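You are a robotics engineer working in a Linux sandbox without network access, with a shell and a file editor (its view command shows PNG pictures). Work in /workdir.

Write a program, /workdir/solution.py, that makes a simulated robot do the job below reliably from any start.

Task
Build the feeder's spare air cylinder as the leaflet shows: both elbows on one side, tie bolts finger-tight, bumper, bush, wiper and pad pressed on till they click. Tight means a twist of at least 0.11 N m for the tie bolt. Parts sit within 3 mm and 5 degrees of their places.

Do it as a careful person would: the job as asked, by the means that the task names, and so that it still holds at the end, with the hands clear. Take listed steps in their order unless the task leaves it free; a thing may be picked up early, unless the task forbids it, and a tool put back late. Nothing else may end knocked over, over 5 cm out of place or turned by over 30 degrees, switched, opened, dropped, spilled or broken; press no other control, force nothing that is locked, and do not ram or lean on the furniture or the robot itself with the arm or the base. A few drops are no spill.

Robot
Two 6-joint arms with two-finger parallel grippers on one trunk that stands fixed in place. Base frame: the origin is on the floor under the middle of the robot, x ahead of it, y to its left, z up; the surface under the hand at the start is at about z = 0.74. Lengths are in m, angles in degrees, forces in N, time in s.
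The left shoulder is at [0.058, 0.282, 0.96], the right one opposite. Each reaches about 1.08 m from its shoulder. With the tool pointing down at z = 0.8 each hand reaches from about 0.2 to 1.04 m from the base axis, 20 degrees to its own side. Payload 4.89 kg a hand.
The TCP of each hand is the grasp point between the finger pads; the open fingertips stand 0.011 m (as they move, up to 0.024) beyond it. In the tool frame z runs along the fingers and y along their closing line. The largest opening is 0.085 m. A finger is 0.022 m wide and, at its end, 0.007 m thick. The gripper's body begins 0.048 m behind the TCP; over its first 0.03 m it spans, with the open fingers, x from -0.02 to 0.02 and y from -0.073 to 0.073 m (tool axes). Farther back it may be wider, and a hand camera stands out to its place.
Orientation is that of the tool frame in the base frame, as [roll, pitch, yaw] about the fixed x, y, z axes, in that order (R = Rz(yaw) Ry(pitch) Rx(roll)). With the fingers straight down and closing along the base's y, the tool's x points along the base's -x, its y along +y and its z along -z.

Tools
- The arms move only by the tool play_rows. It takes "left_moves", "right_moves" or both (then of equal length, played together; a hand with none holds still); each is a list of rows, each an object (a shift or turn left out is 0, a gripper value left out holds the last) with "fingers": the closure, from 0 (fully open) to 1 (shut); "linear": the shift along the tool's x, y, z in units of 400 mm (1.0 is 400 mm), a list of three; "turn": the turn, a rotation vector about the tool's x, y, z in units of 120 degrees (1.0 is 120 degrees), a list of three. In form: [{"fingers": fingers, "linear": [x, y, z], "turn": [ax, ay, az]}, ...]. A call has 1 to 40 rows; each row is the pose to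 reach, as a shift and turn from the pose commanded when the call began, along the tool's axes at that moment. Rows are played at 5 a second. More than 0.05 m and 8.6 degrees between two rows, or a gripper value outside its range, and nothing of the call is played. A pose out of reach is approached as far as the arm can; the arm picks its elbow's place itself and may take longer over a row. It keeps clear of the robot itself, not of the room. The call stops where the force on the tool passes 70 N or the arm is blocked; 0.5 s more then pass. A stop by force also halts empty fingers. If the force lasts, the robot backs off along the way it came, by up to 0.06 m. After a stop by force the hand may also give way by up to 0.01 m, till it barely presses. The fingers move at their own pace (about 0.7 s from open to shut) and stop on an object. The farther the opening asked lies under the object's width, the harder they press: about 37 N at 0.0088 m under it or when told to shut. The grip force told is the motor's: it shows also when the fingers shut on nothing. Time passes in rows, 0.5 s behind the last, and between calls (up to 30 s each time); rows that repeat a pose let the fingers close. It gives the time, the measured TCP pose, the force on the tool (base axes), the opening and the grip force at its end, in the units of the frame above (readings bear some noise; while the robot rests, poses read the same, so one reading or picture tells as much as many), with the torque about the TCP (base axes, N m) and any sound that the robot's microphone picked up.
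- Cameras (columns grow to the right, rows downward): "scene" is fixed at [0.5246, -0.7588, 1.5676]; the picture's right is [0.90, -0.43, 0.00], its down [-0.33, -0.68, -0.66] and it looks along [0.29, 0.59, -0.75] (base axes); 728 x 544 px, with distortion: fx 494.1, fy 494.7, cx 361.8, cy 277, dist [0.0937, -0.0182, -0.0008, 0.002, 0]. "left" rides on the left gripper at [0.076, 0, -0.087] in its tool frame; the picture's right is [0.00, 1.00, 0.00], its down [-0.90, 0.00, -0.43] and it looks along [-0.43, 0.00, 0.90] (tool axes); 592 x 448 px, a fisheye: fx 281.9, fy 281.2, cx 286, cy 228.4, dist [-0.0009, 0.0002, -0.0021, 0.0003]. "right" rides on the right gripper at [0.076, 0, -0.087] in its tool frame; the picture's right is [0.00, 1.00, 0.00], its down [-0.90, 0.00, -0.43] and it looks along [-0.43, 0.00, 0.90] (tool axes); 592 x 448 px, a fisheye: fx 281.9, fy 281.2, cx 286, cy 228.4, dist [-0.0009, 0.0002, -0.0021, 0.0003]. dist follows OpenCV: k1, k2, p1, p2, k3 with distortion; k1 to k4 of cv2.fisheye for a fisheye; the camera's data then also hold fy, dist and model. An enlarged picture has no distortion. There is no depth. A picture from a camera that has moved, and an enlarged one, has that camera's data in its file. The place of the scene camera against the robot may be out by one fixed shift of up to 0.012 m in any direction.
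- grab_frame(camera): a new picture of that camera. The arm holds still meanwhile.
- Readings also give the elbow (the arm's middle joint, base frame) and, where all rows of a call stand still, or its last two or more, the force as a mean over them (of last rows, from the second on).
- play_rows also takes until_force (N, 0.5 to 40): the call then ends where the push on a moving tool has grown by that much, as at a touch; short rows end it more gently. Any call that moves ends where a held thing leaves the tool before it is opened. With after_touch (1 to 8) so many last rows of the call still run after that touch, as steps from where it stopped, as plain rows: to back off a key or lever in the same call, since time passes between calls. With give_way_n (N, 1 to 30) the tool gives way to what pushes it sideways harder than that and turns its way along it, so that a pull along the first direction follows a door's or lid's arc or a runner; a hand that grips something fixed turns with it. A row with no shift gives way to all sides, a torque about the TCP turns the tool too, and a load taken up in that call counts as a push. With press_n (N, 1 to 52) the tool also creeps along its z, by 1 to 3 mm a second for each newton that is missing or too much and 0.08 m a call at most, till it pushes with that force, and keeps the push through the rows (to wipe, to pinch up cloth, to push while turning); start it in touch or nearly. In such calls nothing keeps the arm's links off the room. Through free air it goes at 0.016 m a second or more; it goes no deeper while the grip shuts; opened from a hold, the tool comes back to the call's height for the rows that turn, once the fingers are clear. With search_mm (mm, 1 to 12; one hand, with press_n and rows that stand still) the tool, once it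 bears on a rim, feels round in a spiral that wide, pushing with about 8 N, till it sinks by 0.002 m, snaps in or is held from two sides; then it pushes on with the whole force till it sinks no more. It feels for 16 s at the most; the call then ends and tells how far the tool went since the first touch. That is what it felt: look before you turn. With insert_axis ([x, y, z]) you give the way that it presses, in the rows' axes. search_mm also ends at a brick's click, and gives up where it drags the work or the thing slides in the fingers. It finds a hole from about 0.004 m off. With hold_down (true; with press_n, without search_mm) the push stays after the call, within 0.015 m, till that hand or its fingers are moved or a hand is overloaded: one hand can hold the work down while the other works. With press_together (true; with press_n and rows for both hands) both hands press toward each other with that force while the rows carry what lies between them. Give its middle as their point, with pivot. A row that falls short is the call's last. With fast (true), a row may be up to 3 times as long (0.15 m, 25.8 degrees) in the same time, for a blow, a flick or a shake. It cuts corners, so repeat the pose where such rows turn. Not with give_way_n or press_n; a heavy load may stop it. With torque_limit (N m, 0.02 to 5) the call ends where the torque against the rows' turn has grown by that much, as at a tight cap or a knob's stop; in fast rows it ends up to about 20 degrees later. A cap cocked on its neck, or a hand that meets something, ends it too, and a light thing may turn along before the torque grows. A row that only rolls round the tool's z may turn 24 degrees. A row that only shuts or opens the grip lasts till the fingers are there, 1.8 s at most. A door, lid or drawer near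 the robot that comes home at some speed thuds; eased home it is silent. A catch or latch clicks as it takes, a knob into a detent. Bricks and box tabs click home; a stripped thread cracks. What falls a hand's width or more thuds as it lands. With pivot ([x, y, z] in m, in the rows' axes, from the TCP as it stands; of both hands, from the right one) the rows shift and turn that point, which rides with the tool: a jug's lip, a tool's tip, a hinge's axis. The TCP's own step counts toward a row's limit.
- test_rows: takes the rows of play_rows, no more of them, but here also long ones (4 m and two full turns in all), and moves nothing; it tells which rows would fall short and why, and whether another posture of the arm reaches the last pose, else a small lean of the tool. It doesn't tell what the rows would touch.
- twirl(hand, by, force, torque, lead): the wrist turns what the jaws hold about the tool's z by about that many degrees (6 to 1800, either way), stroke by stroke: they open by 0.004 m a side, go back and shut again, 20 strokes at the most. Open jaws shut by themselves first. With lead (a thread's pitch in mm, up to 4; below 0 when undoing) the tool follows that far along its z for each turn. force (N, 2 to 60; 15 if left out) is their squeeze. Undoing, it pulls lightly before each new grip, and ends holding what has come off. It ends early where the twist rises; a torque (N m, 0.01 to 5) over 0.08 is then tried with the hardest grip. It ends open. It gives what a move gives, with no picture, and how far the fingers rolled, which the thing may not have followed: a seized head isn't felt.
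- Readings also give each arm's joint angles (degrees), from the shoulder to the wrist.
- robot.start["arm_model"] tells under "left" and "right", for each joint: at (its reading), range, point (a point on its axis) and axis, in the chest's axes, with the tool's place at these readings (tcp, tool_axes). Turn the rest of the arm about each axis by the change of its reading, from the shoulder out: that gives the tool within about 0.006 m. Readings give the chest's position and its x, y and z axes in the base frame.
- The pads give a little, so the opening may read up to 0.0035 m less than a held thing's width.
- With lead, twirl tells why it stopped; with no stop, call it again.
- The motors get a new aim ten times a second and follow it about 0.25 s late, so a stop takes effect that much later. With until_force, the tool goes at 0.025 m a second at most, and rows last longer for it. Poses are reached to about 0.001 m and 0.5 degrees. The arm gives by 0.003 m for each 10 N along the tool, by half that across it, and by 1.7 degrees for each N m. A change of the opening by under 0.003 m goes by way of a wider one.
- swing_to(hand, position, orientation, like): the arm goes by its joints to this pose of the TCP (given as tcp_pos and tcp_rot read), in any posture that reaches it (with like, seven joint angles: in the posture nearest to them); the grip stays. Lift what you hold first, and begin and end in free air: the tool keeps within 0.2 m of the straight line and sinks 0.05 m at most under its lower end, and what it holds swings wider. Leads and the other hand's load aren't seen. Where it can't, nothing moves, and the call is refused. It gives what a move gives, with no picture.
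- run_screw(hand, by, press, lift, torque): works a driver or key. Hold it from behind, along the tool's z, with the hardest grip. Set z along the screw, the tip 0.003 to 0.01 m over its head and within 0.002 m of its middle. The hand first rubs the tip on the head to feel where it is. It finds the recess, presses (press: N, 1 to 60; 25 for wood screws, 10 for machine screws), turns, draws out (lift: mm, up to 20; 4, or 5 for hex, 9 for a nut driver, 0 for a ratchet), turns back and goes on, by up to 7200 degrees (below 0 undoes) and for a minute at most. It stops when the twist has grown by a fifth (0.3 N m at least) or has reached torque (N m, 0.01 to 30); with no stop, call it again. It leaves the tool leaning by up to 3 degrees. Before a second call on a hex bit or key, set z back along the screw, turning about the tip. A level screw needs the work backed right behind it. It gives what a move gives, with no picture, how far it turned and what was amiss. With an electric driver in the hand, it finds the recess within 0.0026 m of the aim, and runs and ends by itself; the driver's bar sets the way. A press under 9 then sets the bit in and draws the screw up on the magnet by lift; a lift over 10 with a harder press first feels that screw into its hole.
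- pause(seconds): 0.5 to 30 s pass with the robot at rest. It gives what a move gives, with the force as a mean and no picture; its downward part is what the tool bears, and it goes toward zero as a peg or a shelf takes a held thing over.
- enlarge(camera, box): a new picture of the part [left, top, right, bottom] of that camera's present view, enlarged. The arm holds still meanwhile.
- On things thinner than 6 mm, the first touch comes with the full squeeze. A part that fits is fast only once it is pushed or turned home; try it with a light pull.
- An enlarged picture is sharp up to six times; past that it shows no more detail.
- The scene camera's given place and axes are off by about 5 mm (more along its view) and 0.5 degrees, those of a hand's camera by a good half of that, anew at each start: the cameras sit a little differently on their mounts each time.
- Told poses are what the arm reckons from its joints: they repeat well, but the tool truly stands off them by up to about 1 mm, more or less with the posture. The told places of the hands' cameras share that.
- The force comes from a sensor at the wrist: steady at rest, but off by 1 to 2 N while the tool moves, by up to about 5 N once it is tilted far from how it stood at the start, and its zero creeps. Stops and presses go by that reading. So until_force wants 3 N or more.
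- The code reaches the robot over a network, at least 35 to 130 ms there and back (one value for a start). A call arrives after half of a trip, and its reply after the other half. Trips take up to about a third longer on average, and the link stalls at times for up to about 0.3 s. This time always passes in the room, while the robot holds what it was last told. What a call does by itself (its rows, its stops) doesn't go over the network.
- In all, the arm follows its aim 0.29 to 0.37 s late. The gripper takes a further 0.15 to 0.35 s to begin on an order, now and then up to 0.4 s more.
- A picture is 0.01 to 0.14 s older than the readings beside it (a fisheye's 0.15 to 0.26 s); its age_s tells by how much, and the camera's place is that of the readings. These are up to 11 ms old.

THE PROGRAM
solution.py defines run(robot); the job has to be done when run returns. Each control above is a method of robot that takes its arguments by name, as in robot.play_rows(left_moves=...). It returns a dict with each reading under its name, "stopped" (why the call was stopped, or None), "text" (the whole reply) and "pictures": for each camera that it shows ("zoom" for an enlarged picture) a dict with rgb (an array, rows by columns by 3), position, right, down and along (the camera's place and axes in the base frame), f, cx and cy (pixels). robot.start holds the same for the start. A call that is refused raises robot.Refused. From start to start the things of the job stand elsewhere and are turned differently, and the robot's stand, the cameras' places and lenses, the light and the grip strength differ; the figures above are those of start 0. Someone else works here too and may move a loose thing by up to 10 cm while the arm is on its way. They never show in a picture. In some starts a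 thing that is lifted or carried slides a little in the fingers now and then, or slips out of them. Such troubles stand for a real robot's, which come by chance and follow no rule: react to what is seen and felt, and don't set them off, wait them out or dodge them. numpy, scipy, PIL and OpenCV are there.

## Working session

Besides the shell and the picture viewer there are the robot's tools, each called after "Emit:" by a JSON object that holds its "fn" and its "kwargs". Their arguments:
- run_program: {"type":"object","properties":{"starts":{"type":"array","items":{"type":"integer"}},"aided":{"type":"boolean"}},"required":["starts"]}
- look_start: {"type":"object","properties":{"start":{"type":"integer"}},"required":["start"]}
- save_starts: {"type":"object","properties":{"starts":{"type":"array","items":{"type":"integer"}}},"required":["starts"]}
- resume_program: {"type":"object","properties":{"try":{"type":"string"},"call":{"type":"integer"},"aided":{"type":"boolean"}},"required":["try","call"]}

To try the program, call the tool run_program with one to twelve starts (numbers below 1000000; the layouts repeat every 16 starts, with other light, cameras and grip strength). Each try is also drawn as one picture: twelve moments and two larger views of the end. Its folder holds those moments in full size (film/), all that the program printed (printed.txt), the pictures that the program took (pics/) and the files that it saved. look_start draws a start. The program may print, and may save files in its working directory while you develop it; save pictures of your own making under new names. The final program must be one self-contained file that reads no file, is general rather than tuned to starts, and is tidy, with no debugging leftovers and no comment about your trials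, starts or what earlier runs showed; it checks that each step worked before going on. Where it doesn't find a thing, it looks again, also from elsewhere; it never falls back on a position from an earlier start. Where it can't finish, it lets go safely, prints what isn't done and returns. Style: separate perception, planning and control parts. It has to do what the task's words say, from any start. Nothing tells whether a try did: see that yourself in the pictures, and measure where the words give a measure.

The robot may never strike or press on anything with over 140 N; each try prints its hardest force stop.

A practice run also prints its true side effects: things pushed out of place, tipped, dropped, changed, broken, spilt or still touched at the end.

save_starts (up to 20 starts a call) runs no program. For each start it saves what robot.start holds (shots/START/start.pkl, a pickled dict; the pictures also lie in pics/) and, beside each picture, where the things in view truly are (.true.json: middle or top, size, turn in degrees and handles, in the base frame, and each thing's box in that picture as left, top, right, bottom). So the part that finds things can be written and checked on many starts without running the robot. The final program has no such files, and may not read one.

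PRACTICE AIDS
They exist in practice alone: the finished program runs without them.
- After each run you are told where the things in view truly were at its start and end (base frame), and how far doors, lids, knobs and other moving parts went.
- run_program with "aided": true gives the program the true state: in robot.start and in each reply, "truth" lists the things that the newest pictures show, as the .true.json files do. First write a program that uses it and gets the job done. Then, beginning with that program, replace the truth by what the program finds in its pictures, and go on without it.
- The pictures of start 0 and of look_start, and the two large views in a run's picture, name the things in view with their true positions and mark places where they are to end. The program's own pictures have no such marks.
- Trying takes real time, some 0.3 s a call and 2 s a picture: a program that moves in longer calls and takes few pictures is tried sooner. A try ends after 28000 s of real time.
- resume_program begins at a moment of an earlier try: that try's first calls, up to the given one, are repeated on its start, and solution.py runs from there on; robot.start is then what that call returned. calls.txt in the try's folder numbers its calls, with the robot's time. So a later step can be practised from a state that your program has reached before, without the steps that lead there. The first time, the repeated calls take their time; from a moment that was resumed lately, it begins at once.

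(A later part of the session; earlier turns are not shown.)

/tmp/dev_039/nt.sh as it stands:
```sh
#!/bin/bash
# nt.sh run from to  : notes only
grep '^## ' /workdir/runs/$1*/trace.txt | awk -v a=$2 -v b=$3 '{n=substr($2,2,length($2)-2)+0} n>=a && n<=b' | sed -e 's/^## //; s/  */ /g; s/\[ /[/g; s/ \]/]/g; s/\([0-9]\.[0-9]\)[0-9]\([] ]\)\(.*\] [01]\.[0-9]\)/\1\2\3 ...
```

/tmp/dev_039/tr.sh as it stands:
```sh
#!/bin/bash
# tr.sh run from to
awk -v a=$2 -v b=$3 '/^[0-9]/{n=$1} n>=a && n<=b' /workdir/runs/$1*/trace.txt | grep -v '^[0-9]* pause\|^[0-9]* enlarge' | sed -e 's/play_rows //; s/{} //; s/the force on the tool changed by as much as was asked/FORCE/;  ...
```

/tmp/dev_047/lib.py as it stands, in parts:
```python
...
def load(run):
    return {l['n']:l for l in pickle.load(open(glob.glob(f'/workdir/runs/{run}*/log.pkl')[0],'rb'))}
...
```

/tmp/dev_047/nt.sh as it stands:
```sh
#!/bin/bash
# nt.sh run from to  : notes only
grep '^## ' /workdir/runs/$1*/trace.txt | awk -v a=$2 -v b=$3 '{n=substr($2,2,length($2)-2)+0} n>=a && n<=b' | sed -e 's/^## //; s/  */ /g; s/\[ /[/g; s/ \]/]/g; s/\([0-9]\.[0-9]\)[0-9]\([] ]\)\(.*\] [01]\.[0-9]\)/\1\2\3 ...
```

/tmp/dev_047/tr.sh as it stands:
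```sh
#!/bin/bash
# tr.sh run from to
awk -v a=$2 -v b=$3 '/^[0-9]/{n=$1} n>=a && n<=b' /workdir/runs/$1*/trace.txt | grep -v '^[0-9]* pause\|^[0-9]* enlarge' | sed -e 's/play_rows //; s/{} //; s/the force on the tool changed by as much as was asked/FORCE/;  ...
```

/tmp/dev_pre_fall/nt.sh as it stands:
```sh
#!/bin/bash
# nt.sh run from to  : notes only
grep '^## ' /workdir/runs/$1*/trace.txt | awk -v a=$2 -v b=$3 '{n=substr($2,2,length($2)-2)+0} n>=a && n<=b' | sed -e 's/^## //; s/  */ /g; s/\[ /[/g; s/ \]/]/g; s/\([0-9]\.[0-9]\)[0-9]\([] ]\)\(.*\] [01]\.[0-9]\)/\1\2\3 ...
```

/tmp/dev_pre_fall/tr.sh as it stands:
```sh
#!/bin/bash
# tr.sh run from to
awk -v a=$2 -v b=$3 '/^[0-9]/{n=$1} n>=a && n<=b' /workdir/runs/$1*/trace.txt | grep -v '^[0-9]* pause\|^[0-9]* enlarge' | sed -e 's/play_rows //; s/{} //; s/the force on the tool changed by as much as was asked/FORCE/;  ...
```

```bash
cd /workdir; dev/nt.sh 051_start19 300 339 200; dev/tr.sh 051_start19 325 339 200
```

```text
[307] placed d=[0.9 1.0 -0.04] r=[0.17 0.22 -0.] 0.96 clicks 0 ([0.725, -0.04, 0.827], 0.823, 180)
[307] PRINT Trying again: the orange bumper has not clicked.
[312] seen orange bumper r [15. 45. 0.] d=[-0.7 -1.47 -0.16] r=[-0.17 -0.22 -0.] 0.93 ([0.725, -0.04, 0.827], 0.823, 180)
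[321] peck [0. 0.] d=[-0.23 -0.15 -0.13] r=[0.31 -0.33 0.11] [0.3, 2.1, 9.9] 0
[324] DETOUR orange bumper mid=[0.732, -0.292, 0.744] lean=180 head=-0 -> ('r', np.int64(165), -150, np.float64(0.3), 'mid=[0.732, -0.292, 0.76] lean=90 head=30')
[328] seen orange bumper r [15. 30. -0.] d=[0.2 0.35 -0.16] r=[-0. -0. -0.] 0.98
[336] peck [0. 0.] d=[-0.6 0.75 -0.31] r=[-0.08 -0.92 0.06] [-2.6, 2.7, 10.4] 0
[338] PRINT Trying again: there is no clear way for the hand.
[338] PRINT Trying again: there is no clear way for the hand.
[338] PRINT Trying again: there is no clear way for the hand.
[338] PRINT Trying again: there is no clear way for the hand.
[338] PRINT Trying again: there is no clear way for the hand.
[338] PRINT Trying again: there is no clear way for the hand.
[338] PRINT Stopped: the orange bumper could not be fitted.
[338] PRINT Stopped: there is no clear way for the hand.
[338] PRINT Not done: the orange bumper is not fitted; the white stop tube is not fitted; the barrel is not fitted; the front cap is not fitted; the tie bolt 1 is not fitted; the tie bolt 2 is not fit
[339] PRINT calls 339 real 595 cpu 149
325 r n=1 t=688.6 [0.7237, -0.2941, 0.7928] [-179.9, 45.2, -164.9] F[1.1, 2.3, -0.9] T[-0.17, 0.02, -0.19] o=0.0508 g=0.1 
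326 r n=6 t=690.5 [0.7265, -0.2935, 0.8018] [-179.9, 29.6, -164.9] F[0.7, 2.1, -0.8] T[-0.24, 0.03, -0.11] o=0.0508 g=0.1 
## [328]  seen orange bumper r [15. 30. -0.] d=[ 0.28  0.35 -0.16] r=[-0. -0. -0.] 0.98
329 r n=2 t=693.0 [0.7265, -0.2937, 0.7812] [-179.9, 29.6, -164.9] F[1.0, 1.6, -0.6] T[-0.17, 0.07, -0.05] o=0.0508 g=0.1 
330 {'uf': 4.5} r n=4 t=694.4 [0.7272, -0.2931, 0.7673] [179.7, 30.1, -165.6] F[1.1, 1.7, -0.4] T[-0.21, 0.1, -0.07] o=0.0508 g=0.0 
331 r n=1 t=696.5 [0.7272, -0.2932, 0.7673] [179.7, 30.1, -165.6] F[0.9, 1.7, -0.7] T[-0.21, 0.05, -0.08] o=0.04 g=43.3 
332 {'uf': 6} r n=8 t=698.7 [0.7268, -0.2933, 0.8023] [179.7, 30.0, -165.6] F[1.1, 1.9, -1.3] T[-0.18, 0.03, -0.09] o=0.04 g=43.3 
333 r n=25 t=704.7 [0.7207, -0.2717, 0.8008] [-179.5, -59.9, -60.9] F[-0.9, 4.2, -1.5] T[-0.34, -0.21, -0.14] o=0.04 g=42.8 
334 r n=1 t=705.5 [0.7205, -0.2717, 0.785] [-179.5, -59.9, -60.9] F[-1.1, 4.2, -1.7] T[-0.34, -0.23, -0.09] o=0.04 g=43.5 
335 {'uf': 7} r n=5 t=707.4 [0.7208, -0.2717, 0.7659] [-179.4, -60.2, -60.9] F[-0.8, 3.6, -0.5] T[-0.35, -0.27, -0.03] o=0.04 g=42.9 stopped in row 5: FORCE
336 {'press_n': 10} r n=6 t=709.3 [0.7208, -0.2713, 0.7656] [-179.1, -60.8, -61.2] F[-2.6, 2.7, 10.4] T[-0.55, -0.33, -0.1] o=0.04 g=43.7 
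## [336]   peck [0. 0.] d=[-0.6   0.75 -0.31] r=[-0.08 -0.92  0.06] [-2.6, 2.7, 10.4] 0
337 r n=2 t=710.4 [0.7208, -0.2714, 0.7659] [-179.4, -60.3, -60.9] F[-1.0, 3.4, 1.5] T[-0.38, -0.26, -0.06] o=0.04 g=43.6 
338 r n=1 t=711.6 [0.7204, -0.2717, 0.7644] [-179.4, -60.3, -60.9] F[-1.2, 3.8, -1.8] T[-0.34, -0.25, -0.09] o=0.0488 g=0.1 
## [338] PRINT Trying again: there is no clear way for the hand.
## [338] PRINT Trying again: there is no clear way for the hand.
## [338] PRINT Trying again: there is no clear way for the hand.
## [338] PRINT Trying again: there is no clear way for the hand.
## [338] PRINT Trying again: there is no clear way for the hand.
## [338] PRINT Trying again: there is no clear way for the hand.
## [338] PRINT Stopped: the orange bumper could not be fitted.
## [338] PRINT Stopped: there is no clear way for the hand.
## [338] PRINT Not done: the orange bumper is not fitted; the white stop tube is not fitted; the barrel is not fitted; the front cap is not fitted; the tie bolt 1 is not fitted; the tie bolt 2 is not 
339 grab_frame {'camera': 'scene'} taken
## [339] PRINT calls 339 real 595 cpu 149
```

```bash
cd /workdir; cat dev/e_plan.py
```

```text
# ======================================================================================
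# Planning
# ======================================================================================

HOVER = 0.018            # gap under a carried part while it is measured over the assembly
PRISING_OPENING = 0.03
LONG_STROKE = (30, 0.003)      # on a bolt's head: the turn to either side, and the height over the usual grip
FIRM_STROKE = (18, -0.007)     # more of the pads on the head gives more twist, but less room to turn
UNDER_PAD = {BUSH: (50, (0, 0, 0.003)), WIPER: (55, (-0.002, 0, 0))}      # tilts and offsets that miss the pad's rim


class ArmModel:
    """Where an arm's links lie for a tool pose, with the elbow up."""

    def __init__(self, model, chest):
        points = np.array(model["point"]) + chest
        across, wrist_axis, roll_axis = (np.array(model["axis"][k]) for k in (1, 5, 6))

        def in_plane(v):
            return np.linalg.norm(v - (v @ across) * across)

        self.base = points[0]
        self.upper, self.fore = in_plane(points[3] - points[1]), in_plane(points[4] - points[3])
        self.offset = (points[5] - self.base) @ across
        self.wrist = abs((points[6] - points[5]) @ wrist_axis)
        self.tool = abs((np.array(model["tcp"]) + chest - points[5]) @ roll_axis)

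    def posture(self, tool):
        """Spare reach, the last joint's angle and the links as (end, end, radius); None if out of reach."""
        wrist = tool.p - self.tool * tool.axis
        x, y, _ = wrist - self.base
        if np.hypot(x, y) < 0.2:
            return None
        bearing = np.arctan2(y, x) - np.arcsin(self.offset / np.hypot(x, y))
        ahead, left, _ = about_z(np.degrees(bearing)).T
        inward = left * np.sign(self.offset)
        knuckle = unit(np.cross(tool.axis, left))
        bend = wrist - self.wrist * knuckle
        end = bend - self.offset * left
        forward, rise = (end - self.base) @ ahead, end[2] - self.base[2]
        far = np.hypot(forward, rise)
        spare = self.upper + self.fore - far
        roll = np.degrees(np.arctan2(np.cross(-knuckle, tool.R[:, 0]) @ tool.axis, -knuckle @ tool.R[:, 0]))
        if spare < 0.003 or forward < 0.16 or abs(tool.axis @ left) > 0.85 or abs(roll) > 168:
            return None
        lift = np.arctan2(rise, forward) + np.arccos((self.upper ** 2 + far ** 2 - self.fore ** 2) / (2 * self.upper * far))
        elbow = self.base + self.upper * (np.cos(lift) * ahead + np.sin(lift) * UP)
        links = [(tool.p - 0.13 * tool.axis, wrist - 0.02 * tool.axis, 0.042),
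                 (wrist, bend - 0.02 * knuckle, 0.047),
                 (bend, end - 0.015 * inward, 0.05),
                 (end, elbow, 0.052),
                 (elbow + 0.02 * inward, elbow + 0.15 * inward, 0.07),
                 (elbow + 0.138 * inward, self.base + 0.138 * inward, 0.065)]
        return spare, roll, links

    def within_reach(self, tool, spare=0.008):
        """The pose, drawn level towards the middle of the arm's range as far as it has to be."""
        way = unit((tool.p - self.base) * [1, 1, 0])
        way *= -1 if np.linalg.norm((tool.p - self.base)[:2]) > 0.58 else 1
        for pull in np.arange(0, 0.25, 0.005):
            posture = self.posture(tool.shifted(pull * way))
            if posture and posture[0] >= spare:
                return tool.shifted(pull * way)
        return None

    def angles(self, tool):
        """Yaw, tilt and roll, with the yaw counted on the side where the last joint has it."""
        angles, (x, y, _) = tool_angles(tool.R), tool.p - self.tool * tool.axis - self.base
        bearing = np.degrees(np.arctan2(y, x) - np.arcsin(self.offset / max(np.hypot(x, y), 0.2)))
        return np.r_[bearing + wrapped(angles[0] - bearing), angles[1:]]

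    def between(self, start, goal, step=0.04, turn=7.0):
        """Poses from just after start to goal; a thing that is upright at both ends stays so."""
        first, last = self.angles(start), self.angles(goal)
        count = int(max(np.linalg.norm(goal.p - start.p) / step, np.linalg.norm(last - first) / turn)) + 1
        return [Frame(start.p + s * (goal.p - start.p), tool_turn(*(first + s * (last - first))))
                for s in np.arange(1, count + 1) / count]


def box_distances(points, boxes):
    gaps = np.maximum(np.maximum(boxes[:, None, :, 0] - points, points - boxes[:, None, :, 1]), 0)
    return np.sqrt((gaps ** 2).sum(-1).min(1, initial=1.0))


def line_distance(points, a, b):
    along = np.clip((points - a) @ (b - a) / ((b - a) @ (b - a)), 0, 1)
    return np.sqrt(((points - a - along[:, None] * (b - a)) ** 2).sum(1).min(initial=1.0))


HAND_FITTINGS = np.array([[(0.064, 0.099), (-0.021, 0.021), (-0.116, -0.082)],
                          [(0.03, 0.07), (-0.012, 0.012), (-0.128, -0.1)],
                          [(-0.055, -0.03), (-0.019, 0.019), (-0.121, -0.082)],
                          [(-0.034, 0.034), (-0.034, 0.034), (-0.13, -0.094)]])


def grip_point(part, tilt):
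    """Where the part's foot lies in the tool frame when it is held upright with that tilt."""
    sine = np.sin(np.radians(tilt))
    crossing = 0.011 * np.sin(np.radians(np.clip(2 * tilt, -90, 90)))
    rise = part.grip * MM + 0.011 * abs(sine) - crossing * sine
    return np.array([crossing, 0, fingertip(part.width * MM - 0.001)]) - rise * tool_turn(0, tilt)[2]


def tool_for(part, frame, yaw, tilt):
    """The tool's pose that holds the part where it is, with yaw and tilt in the part's own axes."""
    if part is SEAL:
        turn = tool_turn(0, 0, tilt)
        wall = np.array([0, -0.026 * np.sign(tilt), 0.0])
        return frame @ upright([0, 0, 0], yaw) @ Frame(wall - turn[:, 2] * fingertip(0.013), turn)
    turn = frame.R @ tool_turn(yaw, tilt)
    return Frame(frame.p - turn @ grip_point(part, tilt), turn)


def lift_for(part):
    """How far a part is lifted straight up before it is carried off."""
    return 0.06 if part in BOLTS else 0.035


def stroke_poses(bolt, seat, grasp, stroke):
    """The poses on the bolt's head at the start, in the middle and at the end of a stroke."""
    swing, rise = stroke
    return [tool_for(bolt, seat.shifted(rise * UP), grasp.yaw + turn, grasp.tilt) for turn in (swing, 0, -swing)]


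def prising_pose(frame, yaw, side, away, rise):
    """The pose that puts one slanting fingertip away and rise (mm) from the middle of the seal's foot."""
    turn = tool_turn(0, 0, 40 * side)
    finger = np.array([0, -side * PRISING_OPENING / 2, fingertip(PRISING_OPENING)])
    return frame @ upright([0, 0, 0], yaw) @ Frame(np.array([0, -side * away, rise]) * MM - turn @ finger, turn)


def prised(frame, yaw, side):
    """Where the seal lies once that finger has lifted one side of it onto the peg."""
    return downhill((frame @ upright([0, 0, 0], yaw)).nudged([0, 0.006 * side, 0.001, -np.radians(10) * side, 0, 0]))


@dataclass(frozen=True)
class Grasp:
    """A way to come at a part: yaw and tilt in its own axes, and the offset from the usual grip, turned by yaw."""
    hand: str
    yaw: float
    tilt: float
    opening: float
    cost: float = 0.0
    offset: tuple = (0.0, 0.0, 0.0)

    def tool(self, part, frame):
        return tool_for(part, frame @ upright([0, 0, 0], self.yaw) @ upright(self.offset), 0, self.tilt)

    def raised(self, frame, height):
        """The same grasp of a part at that frame, with the hand higher."""
        return replace(self, offset=tuple(self.offset + max(height, 0.0) * (frame.R @ about_z(self.yaw))[2]))


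@dataclass(frozen=True)
class Pinch(Grasp):
    """A makeshift hold that serves only to move a fallen part as it lies; pose is the tool's, in the part's axes."""
    pose: Frame = None

    def tool(self, part, frame):
        return frame @ upright([0, 0, 0], self.yaw) @ self.pose


def pinch_places(part, frame, floor):
    """Where a fallen part can be pinched, as (frame under the fingertips, width, cost).

    That is across one of its walls, or over its stout portion with the fingertips above all the rest.
    """
    shape, skin = part.shape, frame.to_world(part.shape.skin)
    heading = frame.pointing if frame.lean < 170 else frame.heading
    for radius, low, high in shape.walls:
        for along in np.linspace(low, high, int((high - low) / 0.012) + 3)[1:-1]:
            (x, y, z), lever = frame.to_world(along * UP), along - shape.skin[:, 2].mean()
            if abs(lever) < 0.06:
                yield upright([x, y, max(z - 0.006, floor)], heading), 2 * radius, (lever / 0.04) ** 2
    for turn in [90] if part.slender else range(0, 180, 90 if part is CAP else 15):
        heart = upright(frame.to_world(shape.heart), heading + turn)
        _, across, heights = heart.to_local(skin).T
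        levels = [level for level in np.arange(heights.min() + 0.004, heights.max() - 0.0025, 0.0002)
                  if np.ptp(across[heights > level - 0.0016]) < min(2.02 * shape.bulk, 0.07)]
        for rank, level in enumerate(levels[:90:30]):
            low, high = np.percentile(across[heights > level + 0.0025], [0, 100])
            if part.slender or high - low > np.ptp(across[heights > level]) - MM:
                for beside in (0, -0.4, 0.4):
                    cost = 1 + abs(beside) + 0.4 * rank + abs(wrapped(turn, 90)) / 30
                    yield heart @ upright([beside * shape.radius, (low + high) / 2, level]), high - low, cost


def tip_level(part, tool):
    """The height of the fingers' lowest corner when they are shut on the part."""
    return tool.p[2] + fingertip(part.width * MM - 0.001) * tool.R[2, 2] - 0.011 * abs(tool.R[2, 0])


def overlap(part, frame, tool):
    """How far the fingers reach below the top of the part."""
    return part.shape.levels(frame)[1] - tip_level(part, tool)


def waist_grasp(hand, part, tilt):
    """A grasp with the ends of the pads on the part's axis, and with a level closing line if the part leans."""
    waist = 0.07 if part is ROD else min((part.grip + 15.6) * MM, part.shape.height - 0.006)
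    pads = tool_for(part, upright([0, 0, 0]), 0, tilt).to_world((fingertip(part.width * MM) - 0.011) * UP)
    return Grasp(hand, 180 * (tilt < 0), tilt, part.width * MM + 0.011, offset=tuple(waist * UP - pads))


def cheapest(grasps):
    return min((grasp for grasp in grasps if grasp and np.isfinite(grasp.cost)), key=lambda grasp: grasp.cost, default=None)


class Planner:
    """Chooses grasps, viewpoints and routes that are within reach and clear of everything known."""

    YAWS = np.arange(-180, 180, 15)

    def __init__(self, start, bench):
        self.arms = {hand: ArmModel(start["arm_model"][hand], np.array(start["chest position"])) for hand in HANDS}
        self.bench = bench

    def rest(self, hand):
        base = self.arms[hand].base
        return Frame(np.array([base[0] + 0.3, 0.3 if hand == "left" else -0.48, self.bench.height + 0.36]), tool_turn(0, 0))

    def lookout(self, hand, x, y):
        """A pose high over the bench from where the camera sees all round (x, y)."""
        place = np.array([np.clip(x, 0.45, 0.88), np.clip(y, -0.45, 0.38), self.bench.height + 0.35])
        return self.arms[hand].within_reach(Frame(place, tool_turn(0, 5 if x > 0.8 else 0)))

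    def viewpoints(self, hand, point):
        """Poses from which the camera looks at the point from different sides and distances."""
        points, side = self.obstacles(hand), 1 if hand == "right" else -1
        for yaw, tilt, nearest in ((0, 35, 0.17), (-70, 0, 0.17), (-70, -10, 0.3), (0, -15, 0.32), (110, -10, 0.3), (100, 0, 0.17)):
            turn = tool_turn(yaw * side, tilt)
            for far in np.arange(nearest, 0.45, 0.03):
                pose = self.arms[hand].within_reach(Frame(point - turn @ (CAMERA_PLACE + far * CAMERA_LOOK), turn))
                if pose and min(self.clearance(hand, pose, FULL_OPENING, points)) > 0.04:
                    yield pose
                    break

    def obstacles(self, hand, *without):
        """Points on all that this hand has to keep clear of, the other arm at rest included."""
        other = HANDS[1 - HANDS.index(hand)]
        rest = self.rest(other)
        ball = unit(box_surface(np.array([(-1.0, 1.0)] * 3), 0.8))
        links = self.arms[other].posture(rest)[2] + [(rest.p + 0.05 * UP, rest.p + 0.1 * UP, 0.09)]
        skin = [centre + radius * ball for a, b, radius in links for centre in np.linspace(a, b, 6)]
        return np.vstack([self.bench.points(*without)] + skin)

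    def clearance(self, hand, tool, opening, points, load=None, room=True):
        """Least gaps of the fingertips and of all the rest to the points and, with room, to bench and wall."""
        posture = self.arms[hand].posture(tool)
        if posture is None:
            return -1.0, -1.0
        floor, wall = (self.bench.height, self.bench.wall) if room else (-np.inf, np.inf)
        boxes = np.vstack([Gripper(opening).boxes, HAND_FITTINGS])
        near = tool.to_local(points[((points - (tool.p - 0.05 * tool.axis)) ** 2).sum(1) < 0.17 ** 2])
        over_floor = tool.p[2] + (boxes * tool.R[2][:, None]).min(2).sum(1) - floor
        off_wall = wall - tool.p[1] - (boxes * tool.R[1][:, None]).max(2).sum(1)
        gaps = np.min([box_distances(near, boxes), over_floor, off_wall], axis=0)
        tips = np.isin(np.arange(len(boxes)), (0, 1, 5, 6))
        rest = [gaps[~tips].min()]
        for a, b, radius in posture[2]:
            near = points[((points > np.minimum(a, b) - 0.11) & (points < np.maximum(a, b) + 0.11)).all(1)]
            rest.append(min(line_distance(near, a, b), min(a[2], b[2]) - floor, wall - max(a[1], b[1])) - radius)
        if load:
            shape, frame = load[0], tool @ load[1]
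            local = frame.to_local(points)
            beside = np.maximum(np.hypot(local[:, 0], local[:, 1]) - shape.span, 0)
            rest.append(np.hypot(beside, np.maximum(np.abs(local[:, 2] - shape.height / 2) - shape.height / 2, 0)).min())
        return gaps[tips].min(), min(rest)

    def column_cost(self, hand, tool, opening, points, rise):
        """The cost of coming straight down to a pose from rise above it; infinite if that can't be done."""
        postures = [self.arms[hand].posture(tool.shifted(h * UP)) for h in (0, rise)]
        if None in postures:
            return np.inf
        tips, rest = 1.0, 1.0
        for h in np.linspace(0, rise, int(rise / 0.04) + 2):
            gaps = self.clearance(hand, tool.shifted(h * UP), opening, points)
            tips, rest = min(tips, gaps[0]), min(rest, gaps[1])
            if tips < 0.0015 or rest < 0.004:
                return np.inf
        spare = min(posture[0] for posture in postures)
        return (max(0, 1 - tips / 0.005) + 3 * max(0, 1 - rest / 0.025) ** 2 + 6 * max(0, 1 - rest / 0.008)
                + 2 * max(0, 1 - spare / 0.04) ** 2 + 0.5 * (postures[0][1] / 150) ** 2 + self._rod_cost(hand, tool, opening, points))

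    def _rod_cost(self, hand, tool, opening, points):
        """The loose rod falls at a touch, so it is given more room than other things."""
        if ROD not in self.bench.loose():
            return 0.0
        near = points[np.linalg.norm((points - self.bench.places[ROD].p)[:, :2], axis=1) < 0.026]
        gap = min(self.clearance(hand, tool, opening, near, room=False))
        return 5 * max(0, 1 - gap / 0.03) ** 2

    def best_yaw(self, part, frame, grasp, yaws, rise):
        """The grasp turned to the cheapest of the yaws, or of all yaws if none are given."""
        def best_of(choices):
            return cheapest(replace(turned, cost=grasp.cost + self.column_cost(grasp.hand, turned.tool(part, frame), grasp.opening, points, rise))
                            for turned in (replace(grasp, yaw=yaw) for yaw in choices))

        points = self.obstacles(grasp.hand, part)
        best = best_of(yaws or self.YAWS)
        if not yaws and (best is None or best.cost > grasp.cost + 1.5):
            best = cheapest([best, best_of(self.YAWS + 5), best_of(self.YAWS + 10)])
        return best

    def taking(self, hand, part, frame, tilt, yaws=None):
        """The best way to take the part from that frame."""
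        if part is SEAL:
            high_side = [-90 * np.sign(tilt)] if frame.lean > 4 else yaws
            return self.best_yaw(part, frame.shifted(0.004 * UP), Grasp(hand, 0, tilt, 0.018), high_side, lift_for(part))
        if part is CAP:
            yaws = yaws or [0, 180]
        best = self.best_yaw(part, frame, Grasp(hand, 0, tilt, part.width * MM + 0.014), yaws, lift_for(part))
        higher = 0.006 if part is ROD else min(0.006, 0.25 * (part.face.height - part.grip) * MM)
        for offset in [(0, 0, higher)] + [(-0.009, 0, 0), (-0.009, 0, higher), (-0.016, 0, higher)] * (part is CAP):
            if best is None or best.cost > 2.5:
                cramped = Grasp(hand, 0, tilt, part.width * MM + 0.008, 1.0, offset)
                best = cheapest([best, self.best_yaw(part, frame, cramped, yaws, lift_for(part))])
        return best

    def picking_up(self, hand, part, frame, tilt, lean):
        """The best way to take a fallen part so that it can be put on the bench with that lean."""
        grasp = waist_grasp(hand, part, tilt)
        if Gripper(grasp.opening, -0.003).contains(grasp.tool(part, frame).to_local(frame.to_world(part.shape.skin))).any():
            return None
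        for place in (frame, resting(part, self.bench.height * UP, 0, lean)):
            grasp = grasp.raised(place, self.bench.height + 0.002 - tip_level(part, grasp.tool(part, place)))
        yaws = [grasp.yaw] if frame.lean < OVERTURNED or part is CAP else None
        spare = frame.to_world(part.grip * MM * UP)[2] - tip_level(part, grasp.tool(part, frame)) - 0.003
        for height in np.arange(0, max(spare, MM) if frame.lean < OVERTURNED else MM, 0.002):
            best = self.best_yaw(part, frame, grasp.raised(frame, height), yaws, lift_for(part))
            if best:
                return replace(best, cost=best.cost + self._across(hand, frame))
        return None

    def pinching(self, hand, part, frame):
        """The best pinch at each place on a fallen part; None where there is no room for one."""
        points = self.obstacles(hand)
        for place, width, handicap in pinch_places(part, frame, self.bench.height + 0.002):
            pinches, opening = [], width + 0.008
            for yaw, tilt in product((0, 180), range(-45, 61, 15)):
                tool = tool_for(replace(part, width=width / MM, grip=0), place, yaw, tilt)
                cost = handicap + abs(tilt) / 40 + self.column_cost(hand, tool, opening, points, lift_for(part))
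                pinches.append(Pinch(hand, 0, 0, opening, cost + self._across(hand, frame), pose=frame.inverse() @ tool))
            yield cheapest(pinches)

    def still_clear(self, part, frame, grasp):
        """Whether a chosen grasp keeps off other things now that the part has been measured."""
        tool = grasp.tool(part, frame).shifted(0.004 * UP)
        return min(self.clearance(grasp.hand, tool, grasp.opening, self.obstacles(grasp.hand, part))) > 0.001

    def fitting(self, hand, part, tilt, **changes):
        """The best way to hold the part at its seat; changes apply to the usual grasp."""
        seat = self.bench.seat(part).shifted((0.014 if part is SEAL else 0.003) * UP)
        yaws = [yaw for yaw in ([0, 180] if part is CAP else self.YAWS) if abs(wrapped(yaw + seat.heading)) < 110]
        grasp = replace(Grasp(hand, 0, tilt, part.width * MM + 0.007), **changes)
        return self.best_yaw(part, seat, grasp, yaws, part.entry * MM + HOVER)

    def regripping(self, part, above):
        """The best way to grip a fitted part again, past one that sits above it."""
        opening = max(part.width, above.width) * MM + 0.01
        ways = [UNDER_PAD[part]] if above is PAD else [(tilt, (0, 0, 0)) for tilt in part.tilts]
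        return cheapest(self.fitting(hand, part, tilt, opening=opening, offset=offset, cost=0.4 * rank)
                        for hand in HANDS for rank, (tilt, offset) in enumerate(ways))

    def _across(self, hand, frame):
        return 5 * max(0.0, -frame.p[1] * np.sign(self.arms[hand].base[1]))

    def transfer(self, part, frame):
        """The best pair of grasps, at the frame and at the part's seat, as (cost, take, fit)."""
        best = (np.inf, None, None)
        if frame.lean > TOPPLED:
            for take in filter(None, (self.picking_up(hand, part, frame, 45, 0) for hand in HANDS if part.slender)):
                fit = self.fitting(take.hand, part, take.tilt, offset=take.offset)
                if fit and take.cost + fit.cost < best[0]:
                    best = (take.cost + fit.cost, take, fit)
            return best
        for rank, tilt in enumerate(part.tilts):
            for hand in sorted(HANDS, key=lambda hand: self._across(hand, frame)):
                handicap = 0.4 * rank + self._across(hand, frame)
                fit = handicap + 1.0 < best[0] and self.fitting(hand, part, tilt)
                take = fit and self.taking(hand, part, frame, tilt, [fit.yaw] if part is CAP else None)
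                if take and take.cost + fit.cost + handicap < best[0]:
                    best = (take.cost + fit.cost + handicap, take, fit)
        return best

    def free_spots(self, hand, part, lean=0):
        """Places on the bare bench where the part may be put down, handiest first."""
        (near, far), (right, left) = self.bench.edges
        x, y = np.mgrid[near + 0.08:far - 0.2:0.03, right + 0.1:left - 0.15:0.03]
        spots = np.c_[x.ravel(), y.ravel()]
        room = cKDTree(self.bench.points(part)[:, :2]).query(spots)[0]
        handy = np.array([0.62, 0.6 * self.arms[hand].base[1]])
        order = np.argsort(np.linalg.norm(spots - handy, axis=1) - 2 * np.minimum(room, 0.13))
        needed = np.hypot(part.shape.span, part.shape.height / 2 * (TOPPLED < lean < OVERTURNED)) + 0.03
        return [np.r_[spots[k], self.bench.height] for k in order if room[k] > needed]

    def _handy(self, part, place):
        """Whether there is room to go on with a part that has been put down there."""
        if place.lean > TOPPLED and not part.slender:
            onward = cheapest(self.picking_up(hand, part, place, place.lean - 45, place.lean - 90) for hand in HANDS)
        else:
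            onward = self.transfer(part, place)[1]
        return onward is not None and onward.cost < (2.5 if place.lean > TOPPLED else 1.5)

    def putting_down(self, part, grasp, lean=0):
        """Where, on the bare bench, a part held with that grasp can be put with that lean."""
        lying = TOPPLED < lean < OVERTURNED
        headings = self.YAWS[::2] if lying else self.bench.fixture.heading + np.array([0, 45, -45] if part is CAP else [0])
        yaws = [180 * (grasp.tilt < 0)] if lying else [grasp.yaw] if part is CAP else None
        for spot in self.free_spots(grasp.hand, part, lean)[:60]:
            places = [resting(part, spot, heading, lean) for heading in headings]
            puts = [self.best_yaw(part, place.shifted(0.004 * UP * (part is SEAL)), grasp, yaws, lift_for(part)) for place in places]
            for put, place in sorted((pair for pair in zip(puts, places) if pair[0]), key=lambda pair: pair[0].cost):
                if self._handy(part, place):
                    return place @ upright([0, 0, 0], put.yaw - grasp.yaw)
        return None

    def _moves(self, part, frame):
        """Ways to move a part over the bench, as (grasps to choose from, lean at which it is put down).

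        A fallen part is turned upright by quarter turns, and first moved as it lies if there is no room for that.
        """
        for lean in range(90 * (part.slender and frame.lean > TOPPLED), int(frame.lean) + 50, 90):
            takes = [self.picking_up(hand, part, frame, tilt, lean) for hand in HANDS for tilt in range(-165, 181, 15)
                     if frame.lean > 12 and part is not SEAL and max(abs(abs(tilt) - frame.lean), abs(abs(tilt) - lean)) < 65]
            for hand in HANDS if frame.lean < TOPPLED else ():
                for take in filter(None, (self.taking(hand, part, frame, tilt) for tilt in (part.tilts if part is SEAL else (0, 15, 30, 45)))):
                    takes.append(replace(take, cost=take.cost + abs(take.tilt) / 40 + self._across(hand, frame)))
            yield takes, lean
        if frame.lean > TOPPLED and part is not SEAL:
            squat = part.shape.height < 1.5 * part.shape.radius and frame.lean < OVERTURNED
            pinches = [pinch for hand in HANDS for pinch in self.pinching(hand, part, frame)]
            yield pinches, frame.lean if squat else 90 * (1 + (frame.lean > OVERTURNED))

    def detour(self, part, frame):
        """A way to move a part that cannot be fitted from where it is, as (take, new frame)."""
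        for takes, lean in self._moves(part, frame):
            for take in sorted(filter(None, takes), key=lambda take: take.cost)[:4]:
                place = self.putting_down(part, take, lean)
                if place:
                    return take, place
        return None

    def prising(self, frame):
        """The best side from which to lift the seal's edge onto its peg; the tilt's sign tells the finger."""
        hand = min(HANDS, key=lambda hand: self._across(hand, frame))
        points, grasps = self.obstacles(hand, SEAL, PEG_BOARD), []
        for yaw in self.YAWS:
            for tilt in SEAL.tilts:
                side = np.sign(tilt)
                cost = self.column_cost(hand, prising_pose(frame, yaw, side, 38, 0), PRISING_OPENING, points, 0.03)
                take = np.isfinite(cost) and self.taking(hand, SEAL, prised(frame, yaw, side), tilt)
                grasps.append(take and Grasp(hand, yaw, tilt, PRISING_OPENING, cost + take.cost))
        return cheapest(grasps)

    def turning(self, bolt):
        """The grasp, in the middle of a stroke, whose fingers close across the way to the rod."""
        seat = self.bench.seat(bolt)
        x, y = BOLT_PLACES[BOLTS.index(bolt)]
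        yaw = wrapped(np.degrees(np.arctan2(y, x)) + seat.heading, 180) - seat.heading
        grasps = []
        for hand in HANDS:
            points = self.obstacles(hand, bolt, ROD)
            for tilt in (0, 3):
                grasp = Grasp(hand, yaw, tilt, 0.021)
                cost = sum(self.column_cost(hand, pose, grasp.opening, points, 0.005)
                           for stroke in (LONG_STROKE, FIRM_STROKE) for pose in stroke_poses(bolt, seat, grasp, stroke)[::2])
                grasps.append(replace(grasp, cost=cost + 2 * tilt))
        return cheapest(grasps)

    def route(self, hand, start, goal, opening, load=None):
        """Poses from start to goal, by way of a roomy place if there is no direct way."""
        roomy = np.array([0.6, 0.7 * self.arms[hand].base[1], self.bench.height + 0.4])
        for turns in ([], [goal.R], [start.R, goal.R]):
            stops = [start, *(Frame(roomy, turn) for turn in turns), goal]
            hops = [self._hop(hand, a, b, opening, load) for a, b in zip(stops, stops[1:])]
            if None not in hops:
                return sum(hops, [])
        return None

    def _hop(self, hand, start, goal, opening, load):
        """Poses from start to goal: up, across and down, as low as is clear of things."""
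        points, arm, wanted = self.obstacles(hand), self.arms[hand], 0.035
        lowest = max(start.p[2], goal.p[2])
        best = (0.004, None)
        for level in np.arange(lowest, max(lowest, self.bench.height + 0.46) + 0.01, 0.03):
            over = [pose.shifted((level - pose.p[2]) * UP) for pose in (start, goal)]
            legs = [arm.between(start, over[0]), arm.between(*over), arm.between(over[1], goal)]
            path = [arm.within_reach(pose, 0.004) for leg in legs for pose in leg]
            if any(pose is None for pose in path):
                continue
            gap = wanted
            for k, pose in enumerate(path):
                plumb = any(np.linalg.norm((pose.p - end.p)[:2]) < 1e-4 for end in (start, goal))
                if not plumb or len(legs[0]) - 1 <= k < len(legs[0]) + len(legs[1]):
                    gap = min(gap, *self.clearance(hand, pose, opening, points, load))
                if gap <= best[0]:
                    break
            if gap >= wanted:
                return path
            if gap > best[0] + 0.001:
                best = (gap, path)
        return best[1]
```

```bash
cd /workdir; cat dev/f_ctrl.py
```

```text
# ======================================================================================
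# Control
# ======================================================================================

SNUG = 0.07              # N m: a bolt's head has come down on the cap
TIGHT = 0.12             # N m: the 0.11 that makes a bolt tight, and a margin
LIGHT_GRIP = 15.0        # N: enough to push a part home; a hard grip wrenches at the catches
WIPER_LEFT = 16          # mm over its seat from where the wiper is tamped; a grip on it may wrench the bush loose
GIVE = 0.48 * MM         # how far the arm stays behind its aim for each newton that it pushes with


class Trouble(Exception):
    """A step did not work."""


class NoClick(Trouble):
    """A part sits in its place, but its catch does not take."""


class Ears:
    """Counts the clicks of catches that take, and the pops of those that spring loose."""

    def __init__(self):
        self.clicks = self.pops = 0

    def hear(self, reply):
        self.clicks += reply["text"].count("snap")
        self.pops += reply["text"].count("pop")

    def begin_step(self):
        self.clicks = self.pops = 0

    @property
    def balance(self):
        return self.clicks - self.pops


class Arm:
    """Moves one hand and keeps its readings. aim is the pose that the robot was last told to hold."""

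    def __init__(self, robot, hand, readings, ears, planner):
        self.robot, self.hand, self.readings, self.ears, self.planner = robot, hand, readings, ears, planner
        self.model = planner.arms[hand]
        self.part, self.grasp, self.hold = None, None, None
        self.aim = self.tool
        self.squeeze = 2 * LIGHT_GRIP

    def call(self, control, **arguments):
        try:
            reply = getattr(self.robot, control)(**arguments)
        except self.robot.Refused as refusal:
            self.aim = self.tool
            raise Trouble(f"a move was refused ({refusal})") from refusal
        self.readings.update(reply)
        self.ears.hear(reply)
        return reply

    def reading(self, name):
        return self.readings[f"{self.hand}_{name}"]

    @property
    def tool(self):
        turn = Rotation.from_euler("xyz", self.reading("tcp_rot"), degrees=True)
        return Frame(np.array(self.reading("tcp_pos")), turn.as_matrix())

    @property
    def opening(self):
        return self.reading("opening")

    @property
    def held(self):
        """Where the held part is."""
        return self.tool @ self.hold

    def holds(self, part, grasp=None):
        """Whether the fingers are shut on the part; in a pinch it may have turned between them."""
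        least, most = (2, grasp.opening / MM - 2) if isinstance(grasp, Pinch) else (part.width - 4.5, part.width + 2)
        return least < self.opening / MM < most and self.reading("finger_force") > 3

    def track_aim(self, asked, touched):
        """The joints stick a little, so a reading near the pose asked for counts only in part."""
        tool = self.tool
        shift, turn = tool.p - asked.p, Rotation.from_matrix(tool.R @ asked.R.T)
        share = np.where((np.abs(shift) > 1.5 * MM) | (touched & (UP > 0)), 1.0, 0.25)
        turn = turn if turn.magnitude() > np.radians(1.0) else Rotation.from_rotvec(0.25 * turn.as_rotvec())
        self.aim = Frame(asked.p + share * shift, turn.as_matrix() @ asked.R)

    def play(self, poses, **options):
        """Plays the poses as rows; tells why that stopped early, if it did."""
        poses = [pose for a, b in zip([self.aim] + poses, poses) for pose in self.model.between(a, b, 0.045, 8)]
        for first in range(0, len(poses), 40):
            batch = poses[first:first + 40]
            steps = [self.aim.inverse() @ pose for pose in batch]
            rows = [{"linear": (step.p / 0.4).tolist(),
                     "turn": (Rotation.from_matrix(step.R).as_rotvec(degrees=True) / 120).tolist()} for step in steps]
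            stopped = self.call("play_rows", **{self.hand + "_moves": rows}, **options)["stopped"]
            if stopped and "now the measured one" in stopped:
                self.aim = self.tool
            else:
                self.track_aim(batch[-1], bool(stopped) or "press_n" in options)
            if self.part and not self.holds(self.part, self.grasp):
                raise Trouble(f"the {self.part.name} left the fingers")
            if stopped:
                return stopped
        return None

    def glide(self, goal, step=0.02, **options):
        return self.play(self.model.between(self.aim, goal, step), **options)

    def rise(self, height, step=0.02):
        """Goes straight up from where the tool is, as far as the arm reaches."""
        height += max(0.0, self.tool.p[2] - self.aim.p[2])
        poses = self.model.between(self.aim, self.aim.shifted(height * UP), step)
        return self.play([pose for pose in poses if self.model.posture(pose)])

    def feel(self, goal, step=0.004, force=4.5):
        """Moves slowly towards goal; tells whether something was met on the way."""
        return self.glide(goal, step, until_force=force) is not None

    def travel(self, goal):
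        """Goes by a clear way to the goal, or as near to it as the arm reaches."""
        goal, load = self.model.within_reach(goal, 0.004), self.part and (self.part.shape, self.hold)
        path = goal and self.planner.route(self.hand, self.aim, goal, self.opening, load)
        if path is None:
            raise Trouble("there is no clear way for the hand")
        stopped = self.play(path + path[-1:])
        if stopped or np.linalg.norm(self.tool.p - goal.p) > 0.015:
            raise Trouble(f"the hand did not arrive ({stopped or 'out of reach'})")

    def set_opening(self, opening):
        closure = float(np.clip(1 - opening / FULL_OPENING, 0, 1))
        self.call("play_rows", **{self.hand + "_moves": [{"fingers": closure}]})

    def shut(self):
        self.set_opening(0)
        self.squeeze = max(self.reading("finger_force"), LIGHT_GRIP)

    def shut_lightly(self, part):
        """The squeeze grows with the opening asked for, and is full at 8.8 mm under the part's width."""
        self.set_opening((part.width - 1 - 8.8 * LIGHT_GRIP / self.squeeze) * MM)

    def open_wide(self):
        if self.opening < FULL_OPENING - 0.005:
            self.set_opening(FULL_OPENING)

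    def press(self, force, rows=6):
        """Pushes straight down with that force."""
        self.play([self.aim] * rows, press_n=force, insert_axis=(-self.aim.R[2]).tolist())
        self.aim = self.aim.shifted(-GIVE * np.clip(self.reading("force")[2], 0, force) * UP)

    def ease(self):
        """Takes most of the push off the tool."""
        behind = self.tool.p[2] - self.aim.p[2]
        if behind > 2 * MM:
            self.glide(self.aim.shifted(0.7 * behind * UP), 0.002)

    def wait(self):
        self.call("pause", seconds=0.5)


def ring_of(radius, count):
    return [radius * about_z(360 * k / count)[:, 0] for k in range(count)]


class Hand(Arm):
    """The handiwork that the job needs."""

    PECKS = ring_of(1.2 * MM, 6) + ring_of(2.4 * MM, 10)
    PRISING_PATH = [(30, -3.5), (27, -3.5), (27, -3.5), (26, -1.5), (25, 0.5), (24, 2.5), (22, 3.5), (20, 3.5),
                    (20, 3.5), (26, 3.5), (26, 12), (26, 25)]

    def prise(self, frame, way):
        """Slides a fingertip under the seal and pushes that side of it up onto its peg."""
        def pose(away, rise):
            return prising_pose(frame, way.yaw, np.sign(way.tilt), away, rise)

        self.glide(pose(34, 20))
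        self.feel(pose(34, -3.5))
        self.play([pose(away, rise) for away, rise in self.PRISING_PATH])

    def grip(self, part, frame, grasp, lightly=False):
        """Comes down on the part from right above it and shuts the fingers."""
        goal = grasp.tool(part, frame)
        self.glide(goal.shifted((overlap(part, frame, goal) + 0.008) * (frame.axis if frame.lean < 12 else UP)))
        if part is SEAL:
            self.glide(goal.shifted(0.005 * UP))
            self.feel(goal.shifted(-0.006 * UP), 0.001, 3)
        else:
            self.straddle(goal)
        if lightly:
            self.shut_lightly(part)
        else:
            self.shut()
        if not self.holds(part, grasp):
            self.set_opening(grasp.opening)
            raise Trouble(f"the fingers did not get the {part.name}")
        hold = self.tool.inverse() @ frame
        if part is not SEAL and not isinstance(grasp, Pinch):
            hold = hold.shifted([0, -hold.to_world((part.grip * MM + grasp.offset[2]) * UP)[1], 0])
        self.part, self.grasp, self.hold = part, grasp, hold

    def let_go(self, opening=None):
        part, self.part = self.part, None
        self.ease()
        self.set_opening(opening or (self.grasp.opening if isinstance(self.grasp, Pinch) else part.width * MM + 0.008))

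    def withdraw(self):
        """Lets go and rises till the fingers are clear of the part."""
        height = overlap(self.part, self.held, self.tool)
        self.let_go()
        self.rise(height + 0.022)

    def lift(self, shift):
        """Draws the gripped part off its place, and lets it settle whenever it catches."""
        goal = self.aim.shifted(shift)
        for _ in range(3):
            if not self.feel(goal, 0.005, 6 if self.part.foot else 12):
                return
        self.glide(goal, 0.005)

    def carrying(self, frame):
        """The tool's pose that puts the held part at the frame."""
        return frame @ self.hold.inverse()

    def height_over(self, seat):
        return (self.held.p[2] - seat.p[2]) / MM

    def peck(self, seat, offset, start, end):
        """Lowers the held part, offset beside its seat, between two heights (mm) or till it bears."""
        def pose(height):
            return self.carrying(seat.shifted(offset + height * MM * UP))

        light = self.part is SEAL or self.part in BOLTS
        self.glide(pose(start))
        for _ in range(4):
            if not self.feel(pose(end), 0.005, 4 if light else 7) or light or self.clicked():
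                break
            met = self.height_over(seat)
            if self.part is WIPER and met < WIPER_LEFT:
                break
            self.press(10)
            if self.clicked() or not end < self.height_over(seat) < met - 1.5:
                break
        return self.height_over(seat)

    def lower(self, seat, depth, home):
        """Lowers the held part towards depth (mm over the seat) till it is under home; feels round where it sticks."""
        offset, pecks = np.zeros(3), list(self.PECKS)
        stuck = self.peck(seat, offset, self.height_over(seat), depth)
        while stuck > home and not self.clicked():
            if not pecks:
                return False
            beside = offset + pecks.pop(0)
            self.rise(0.003)
            height = self.peck(seat, beside, stuck + 3, depth)
            if height < max(stuck - 2.5, home):
                stuck, offset, pecks = height, beside, list(self.PECKS)
        return True

    def clicked(self):
        return self.ears.balance > 0

    def slacken(self):
        if self.reading("finger_force") > 1.7 * LIGHT_GRIP:
            self.shut_lightly(self.part)

    def push_home(self, seat):
        """Pushes the held part over its last millimetres, gently so that nothing springs out again."""
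        self.feel(self.aim.shifted(-(self.height_over(seat) + 7) * MM * UP), 0.0008, 11)

    def tamp(self, pose, opening, forces):
        """Presses on something with the fingertips, which meet it near the pose; harder and harder till it clicks."""
        self.set_opening(opening)
        self.travel(pose.shifted(0.015 * UP))
        if self.feel(pose.shifted(-0.012 * UP), 0.002):
            for force in forces:
                if not self.clicked():
                    self.press(force, 10)
        self.ease()
        self.rise(0.025, 0.01)

    def stroke(self, bolt, poses, opening, **limit):
        """Takes a new hold of the bolt's head and turns it; tells whether the twist grew to the limit."""
        self.glide(poses[0])
        self.shut()
        held = self.holds(bolt)
        stopped = held and self.glide(poses[-1], **limit)
        self.set_opening(opening)
        if not held:
            raise Trouble(f"the fingers did not get {bolt.name}")
        return "torque" in (stopped or "")

    def straddle(self, pose):
        """Comes down with the open fingers on both sides of something."""
        if self.feel(pose) and self.tool.p[2] > pose.p[2] + 0.003:
            raise Trouble("the fingers met something on their way down")

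    def tighten(self, bolt, seat, grasp):
        """Runs the bolt down and draws it up till it bears the twist that is wanted.

        A stop at the limit swings the head back a little, so full strokes come last.
        """
        long, firm = (stroke_poses(bolt, seat, grasp, stroke) for stroke in (LONG_STROKE, FIRM_STROKE))
        over = self.model.within_reach(long[1].shifted(0.02 * UP), 0.004)
        self.set_opening(grasp.opening + 0.008)
        self.travel(over)
        self.straddle(long[1])
        self.shut()
        self.set_opening(grasp.opening)
        tight = False
        if any(self.stroke(bolt, long, grasp.opening, torque_limit=SNUG) for _ in range(34)):
            self.glide(long[1])
            self.straddle(firm[1])
            for _ in range(int(200 / self.squeeze)):
                self.stroke(bolt, firm, grasp.opening)
            tight = any(self.stroke(bolt, firm, grasp.opening, torque_limit=TIGHT) for _ in range(6))
            for _ in range(2):
                self.stroke(bolt, firm, grasp.opening)
            self.glide(firm[1])
        self.glide(long[1])
        self.glide(over)
        if not tight:
            raise Trouble(f"{bolt.name} does not come tight")
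```

```bash
cd /workdir; python3 -c "
import pickle
s=pickle.load(open('shots/0/start.pkl','rb'))
print(s['arm_model']['right']['range'], s['arm_model']['right']['at'])
"; cat dev/a_model.py | sed -n 1,109p; ls runs/051_start19; cat dev/rec.py
```

```text
[[-170.0, 170.0], [-95.0, 112.0], [0.0, 0.0], [2.0, 164.0], [-66.0, 273.0], [-170.0, 170.0], [-175.0, 175.0]] [-2.91, 4.63, 0.0, 98.16, 102.78, 90.03, -2.84]
"""Builds the spare air cylinder on its fixture, step by step as the leaflet shows.

Parts: geometry (shapes of things and of the robot), perception, planning, control, job.
Lengths are in metres and angles in degrees unless a name or a table says otherwise.
"""
from copy import copy
from dataclasses import dataclass, replace
from itertools import product

import cv2
import numpy as np
from scipy.spatial import cKDTree
from scipy.spatial.transform import Rotation

# ======================================================================================
# Geometry
# ======================================================================================

MM = 0.001
UP = np.array([0.0, 0.0, 1.0])
TOOL_DOWN = np.diag([-1.0, 1.0, -1.0])
HANDS = ("left", "right")
BENCH_HEIGHT = 0.74
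FULL_OPENING = 0.085
TOPPLED, OVERTURNED = 40, 150      # a thing that leans more than this lies on its side, or upside down
CAMERA_PLACE = np.array([0.076, 0.0, -0.087])
CAMERA_LOOK = np.array([-0.43, 0.0, 0.903])


def unit(v):
    return v / (np.linalg.norm(v, axis=-1, keepdims=True) + 1e-12)


def about_z(angle):
    c, s = np.cos(np.radians(angle)), np.sin(np.radians(angle))
    return np.array([[c, -s, 0.0], [s, c, 0.0], [0.0, 0.0, 1.0]])


def angle_between(a, b):
    return float(np.degrees(np.arccos(np.clip(unit(a) @ unit(b), -1, 1))))


def wrapped(angle, period=360.0):
    return (angle + period / 2) % period - period / 2


@dataclass(frozen=True)
class Frame:
    """A place and an orientation."""
    p: np.ndarray
    R: np.ndarray

    def __matmul__(self, other):
        return Frame(self.p + self.R @ other.p, self.R @ other.R)

    def inverse(self):
        return Frame(-self.R.T @ self.p, self.R.T)

    def to_world(self, points):
        return points @ self.R.T + self.p

    def to_local(self, points):
        return (points - self.p) @ self.R

    def shifted(self, shift):
        return Frame(self.p + shift, self.R)

    def nudged(self, step):
        """Shifted by step[:3] and turned by step[3:] (radians), along its own axes."""
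        return self @ Frame(np.asarray(step[:3]), Rotation.from_rotvec(step[3:]).as_matrix())

    def swung(self, pivot, axis, angle):
        turn = Rotation.from_rotvec(np.radians(angle) * axis).as_matrix()
        return Frame(pivot + turn @ (self.p - pivot), turn @ self.R)

    @property
    def axis(self):
        return self.R[:, 2]

    @property
    def lean(self):
        return angle_between(self.axis, UP)

    @property
    def heading(self):
        return float(np.degrees(np.arctan2(self.R[1, 0], self.R[0, 0])))

    @property
    def pointing(self):
        """The heading towards which it leans."""
        return float(np.degrees(np.arctan2(self.axis[1], self.axis[0])))


def upright(place, heading=0.0):
    return Frame(np.array(place, float), about_z(heading))


def downhill(frame):
    """A leaning frame, turned about its own axis so that its x points down the slope."""
    return frame @ upright([0, 0, 0], np.degrees(np.arctan2(-frame.R[2, 1], -frame.R[2, 0])))


def tool_turn(yaw, tilt, roll=0.0):
    """Fingers down, then tilted to point towards the heading yaw, with the camera underneath."""
    return Rotation.from_euler("ZYX", [yaw, -tilt, roll], degrees=True).as_matrix() @ TOOL_DOWN


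def tool_angles(R):
    return Rotation.from_matrix(R @ TOOL_DOWN).as_euler("ZYX", degrees=True) * [1, -1, 1]
calls.txt
film
film.png
log.pkl
map.pkl
map2.pkl
pics
printed.txt
solution.py
trace.txt


import pickle, base64, traceback, time
np.set_printoptions(precision=2, suppress=True, linewidth=200)
class Rec:
    """dev wrapper: logs calls and pictures"""
    def __init__(s, robot):
        s._r = robot; s.start = robot.start; s.Refused = robot.Refused; s.last = dict(robot.start); s.n = 0; s.pics = []; s.f = open('trace.txt', 'w'); s.truth = {}
    def __getattr__(s, name):
        def f(**k):
            s.n += 1
            r = getattr(s._r, name)(**k)
            s.last.update(r)
            h = k.get('hand') or ('left' if 'left_moves' in k else 'right' if 'right_moves' in k else None)
            opt = {a: b for a, b in k.items() if not a.endswith('_moves') and a != 'insert_axis'}
            extra = [x for x in r['text'].split('\n') if not x.startswith(('left_', 'right_', 'chest', 't:', 'left joints', 'right joints'))]
            line = f"{s.n} {name} {opt}"
            if h:
                rows = k.get(h + '_moves', [])
                line += f" {h[0]} n={len(rows)} t={r['t']} {r[h+'_tcp_pos']} {r[h+'_tcp_rot']} F{r[h+'_force']} T{r[h+'_torque']} o={r[h+'_opening']} g={r[h+'_finger_force']}"
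            s.f.write(line + ' ' + ' | '.join(extra) + '\n'); s.f.flush()
            for c, p in (r.get('pictures') or {}).items():
                q = dict(p); q['jpg'] = cv2.imencode('.png', np.ascontiguousarray(q.pop('rgb')))[1]
                s.pics.append(dict(q, n=s.n, cam=k.get('camera'), truth=r.get('truth'), readings={a: b for a, b in s.last.items() if a.startswith(('left_', 'right_'))}))
            return r
        return f
    def note(s, *a):
        t = ' '.join(str(x) for x in a); s.f.write(f'## [{s.n}] ' + t + '\n'); s.f.flush()
    def save(s):
        pickle.dump(s.pics, open('log.pkl', 'wb'))
def rel(a, b):
    d = b.inverse() @ a
    return f"d={d.p*1000} r={Rotation.from_matrix(d.R).as_rotvec(degrees=True)}"
```

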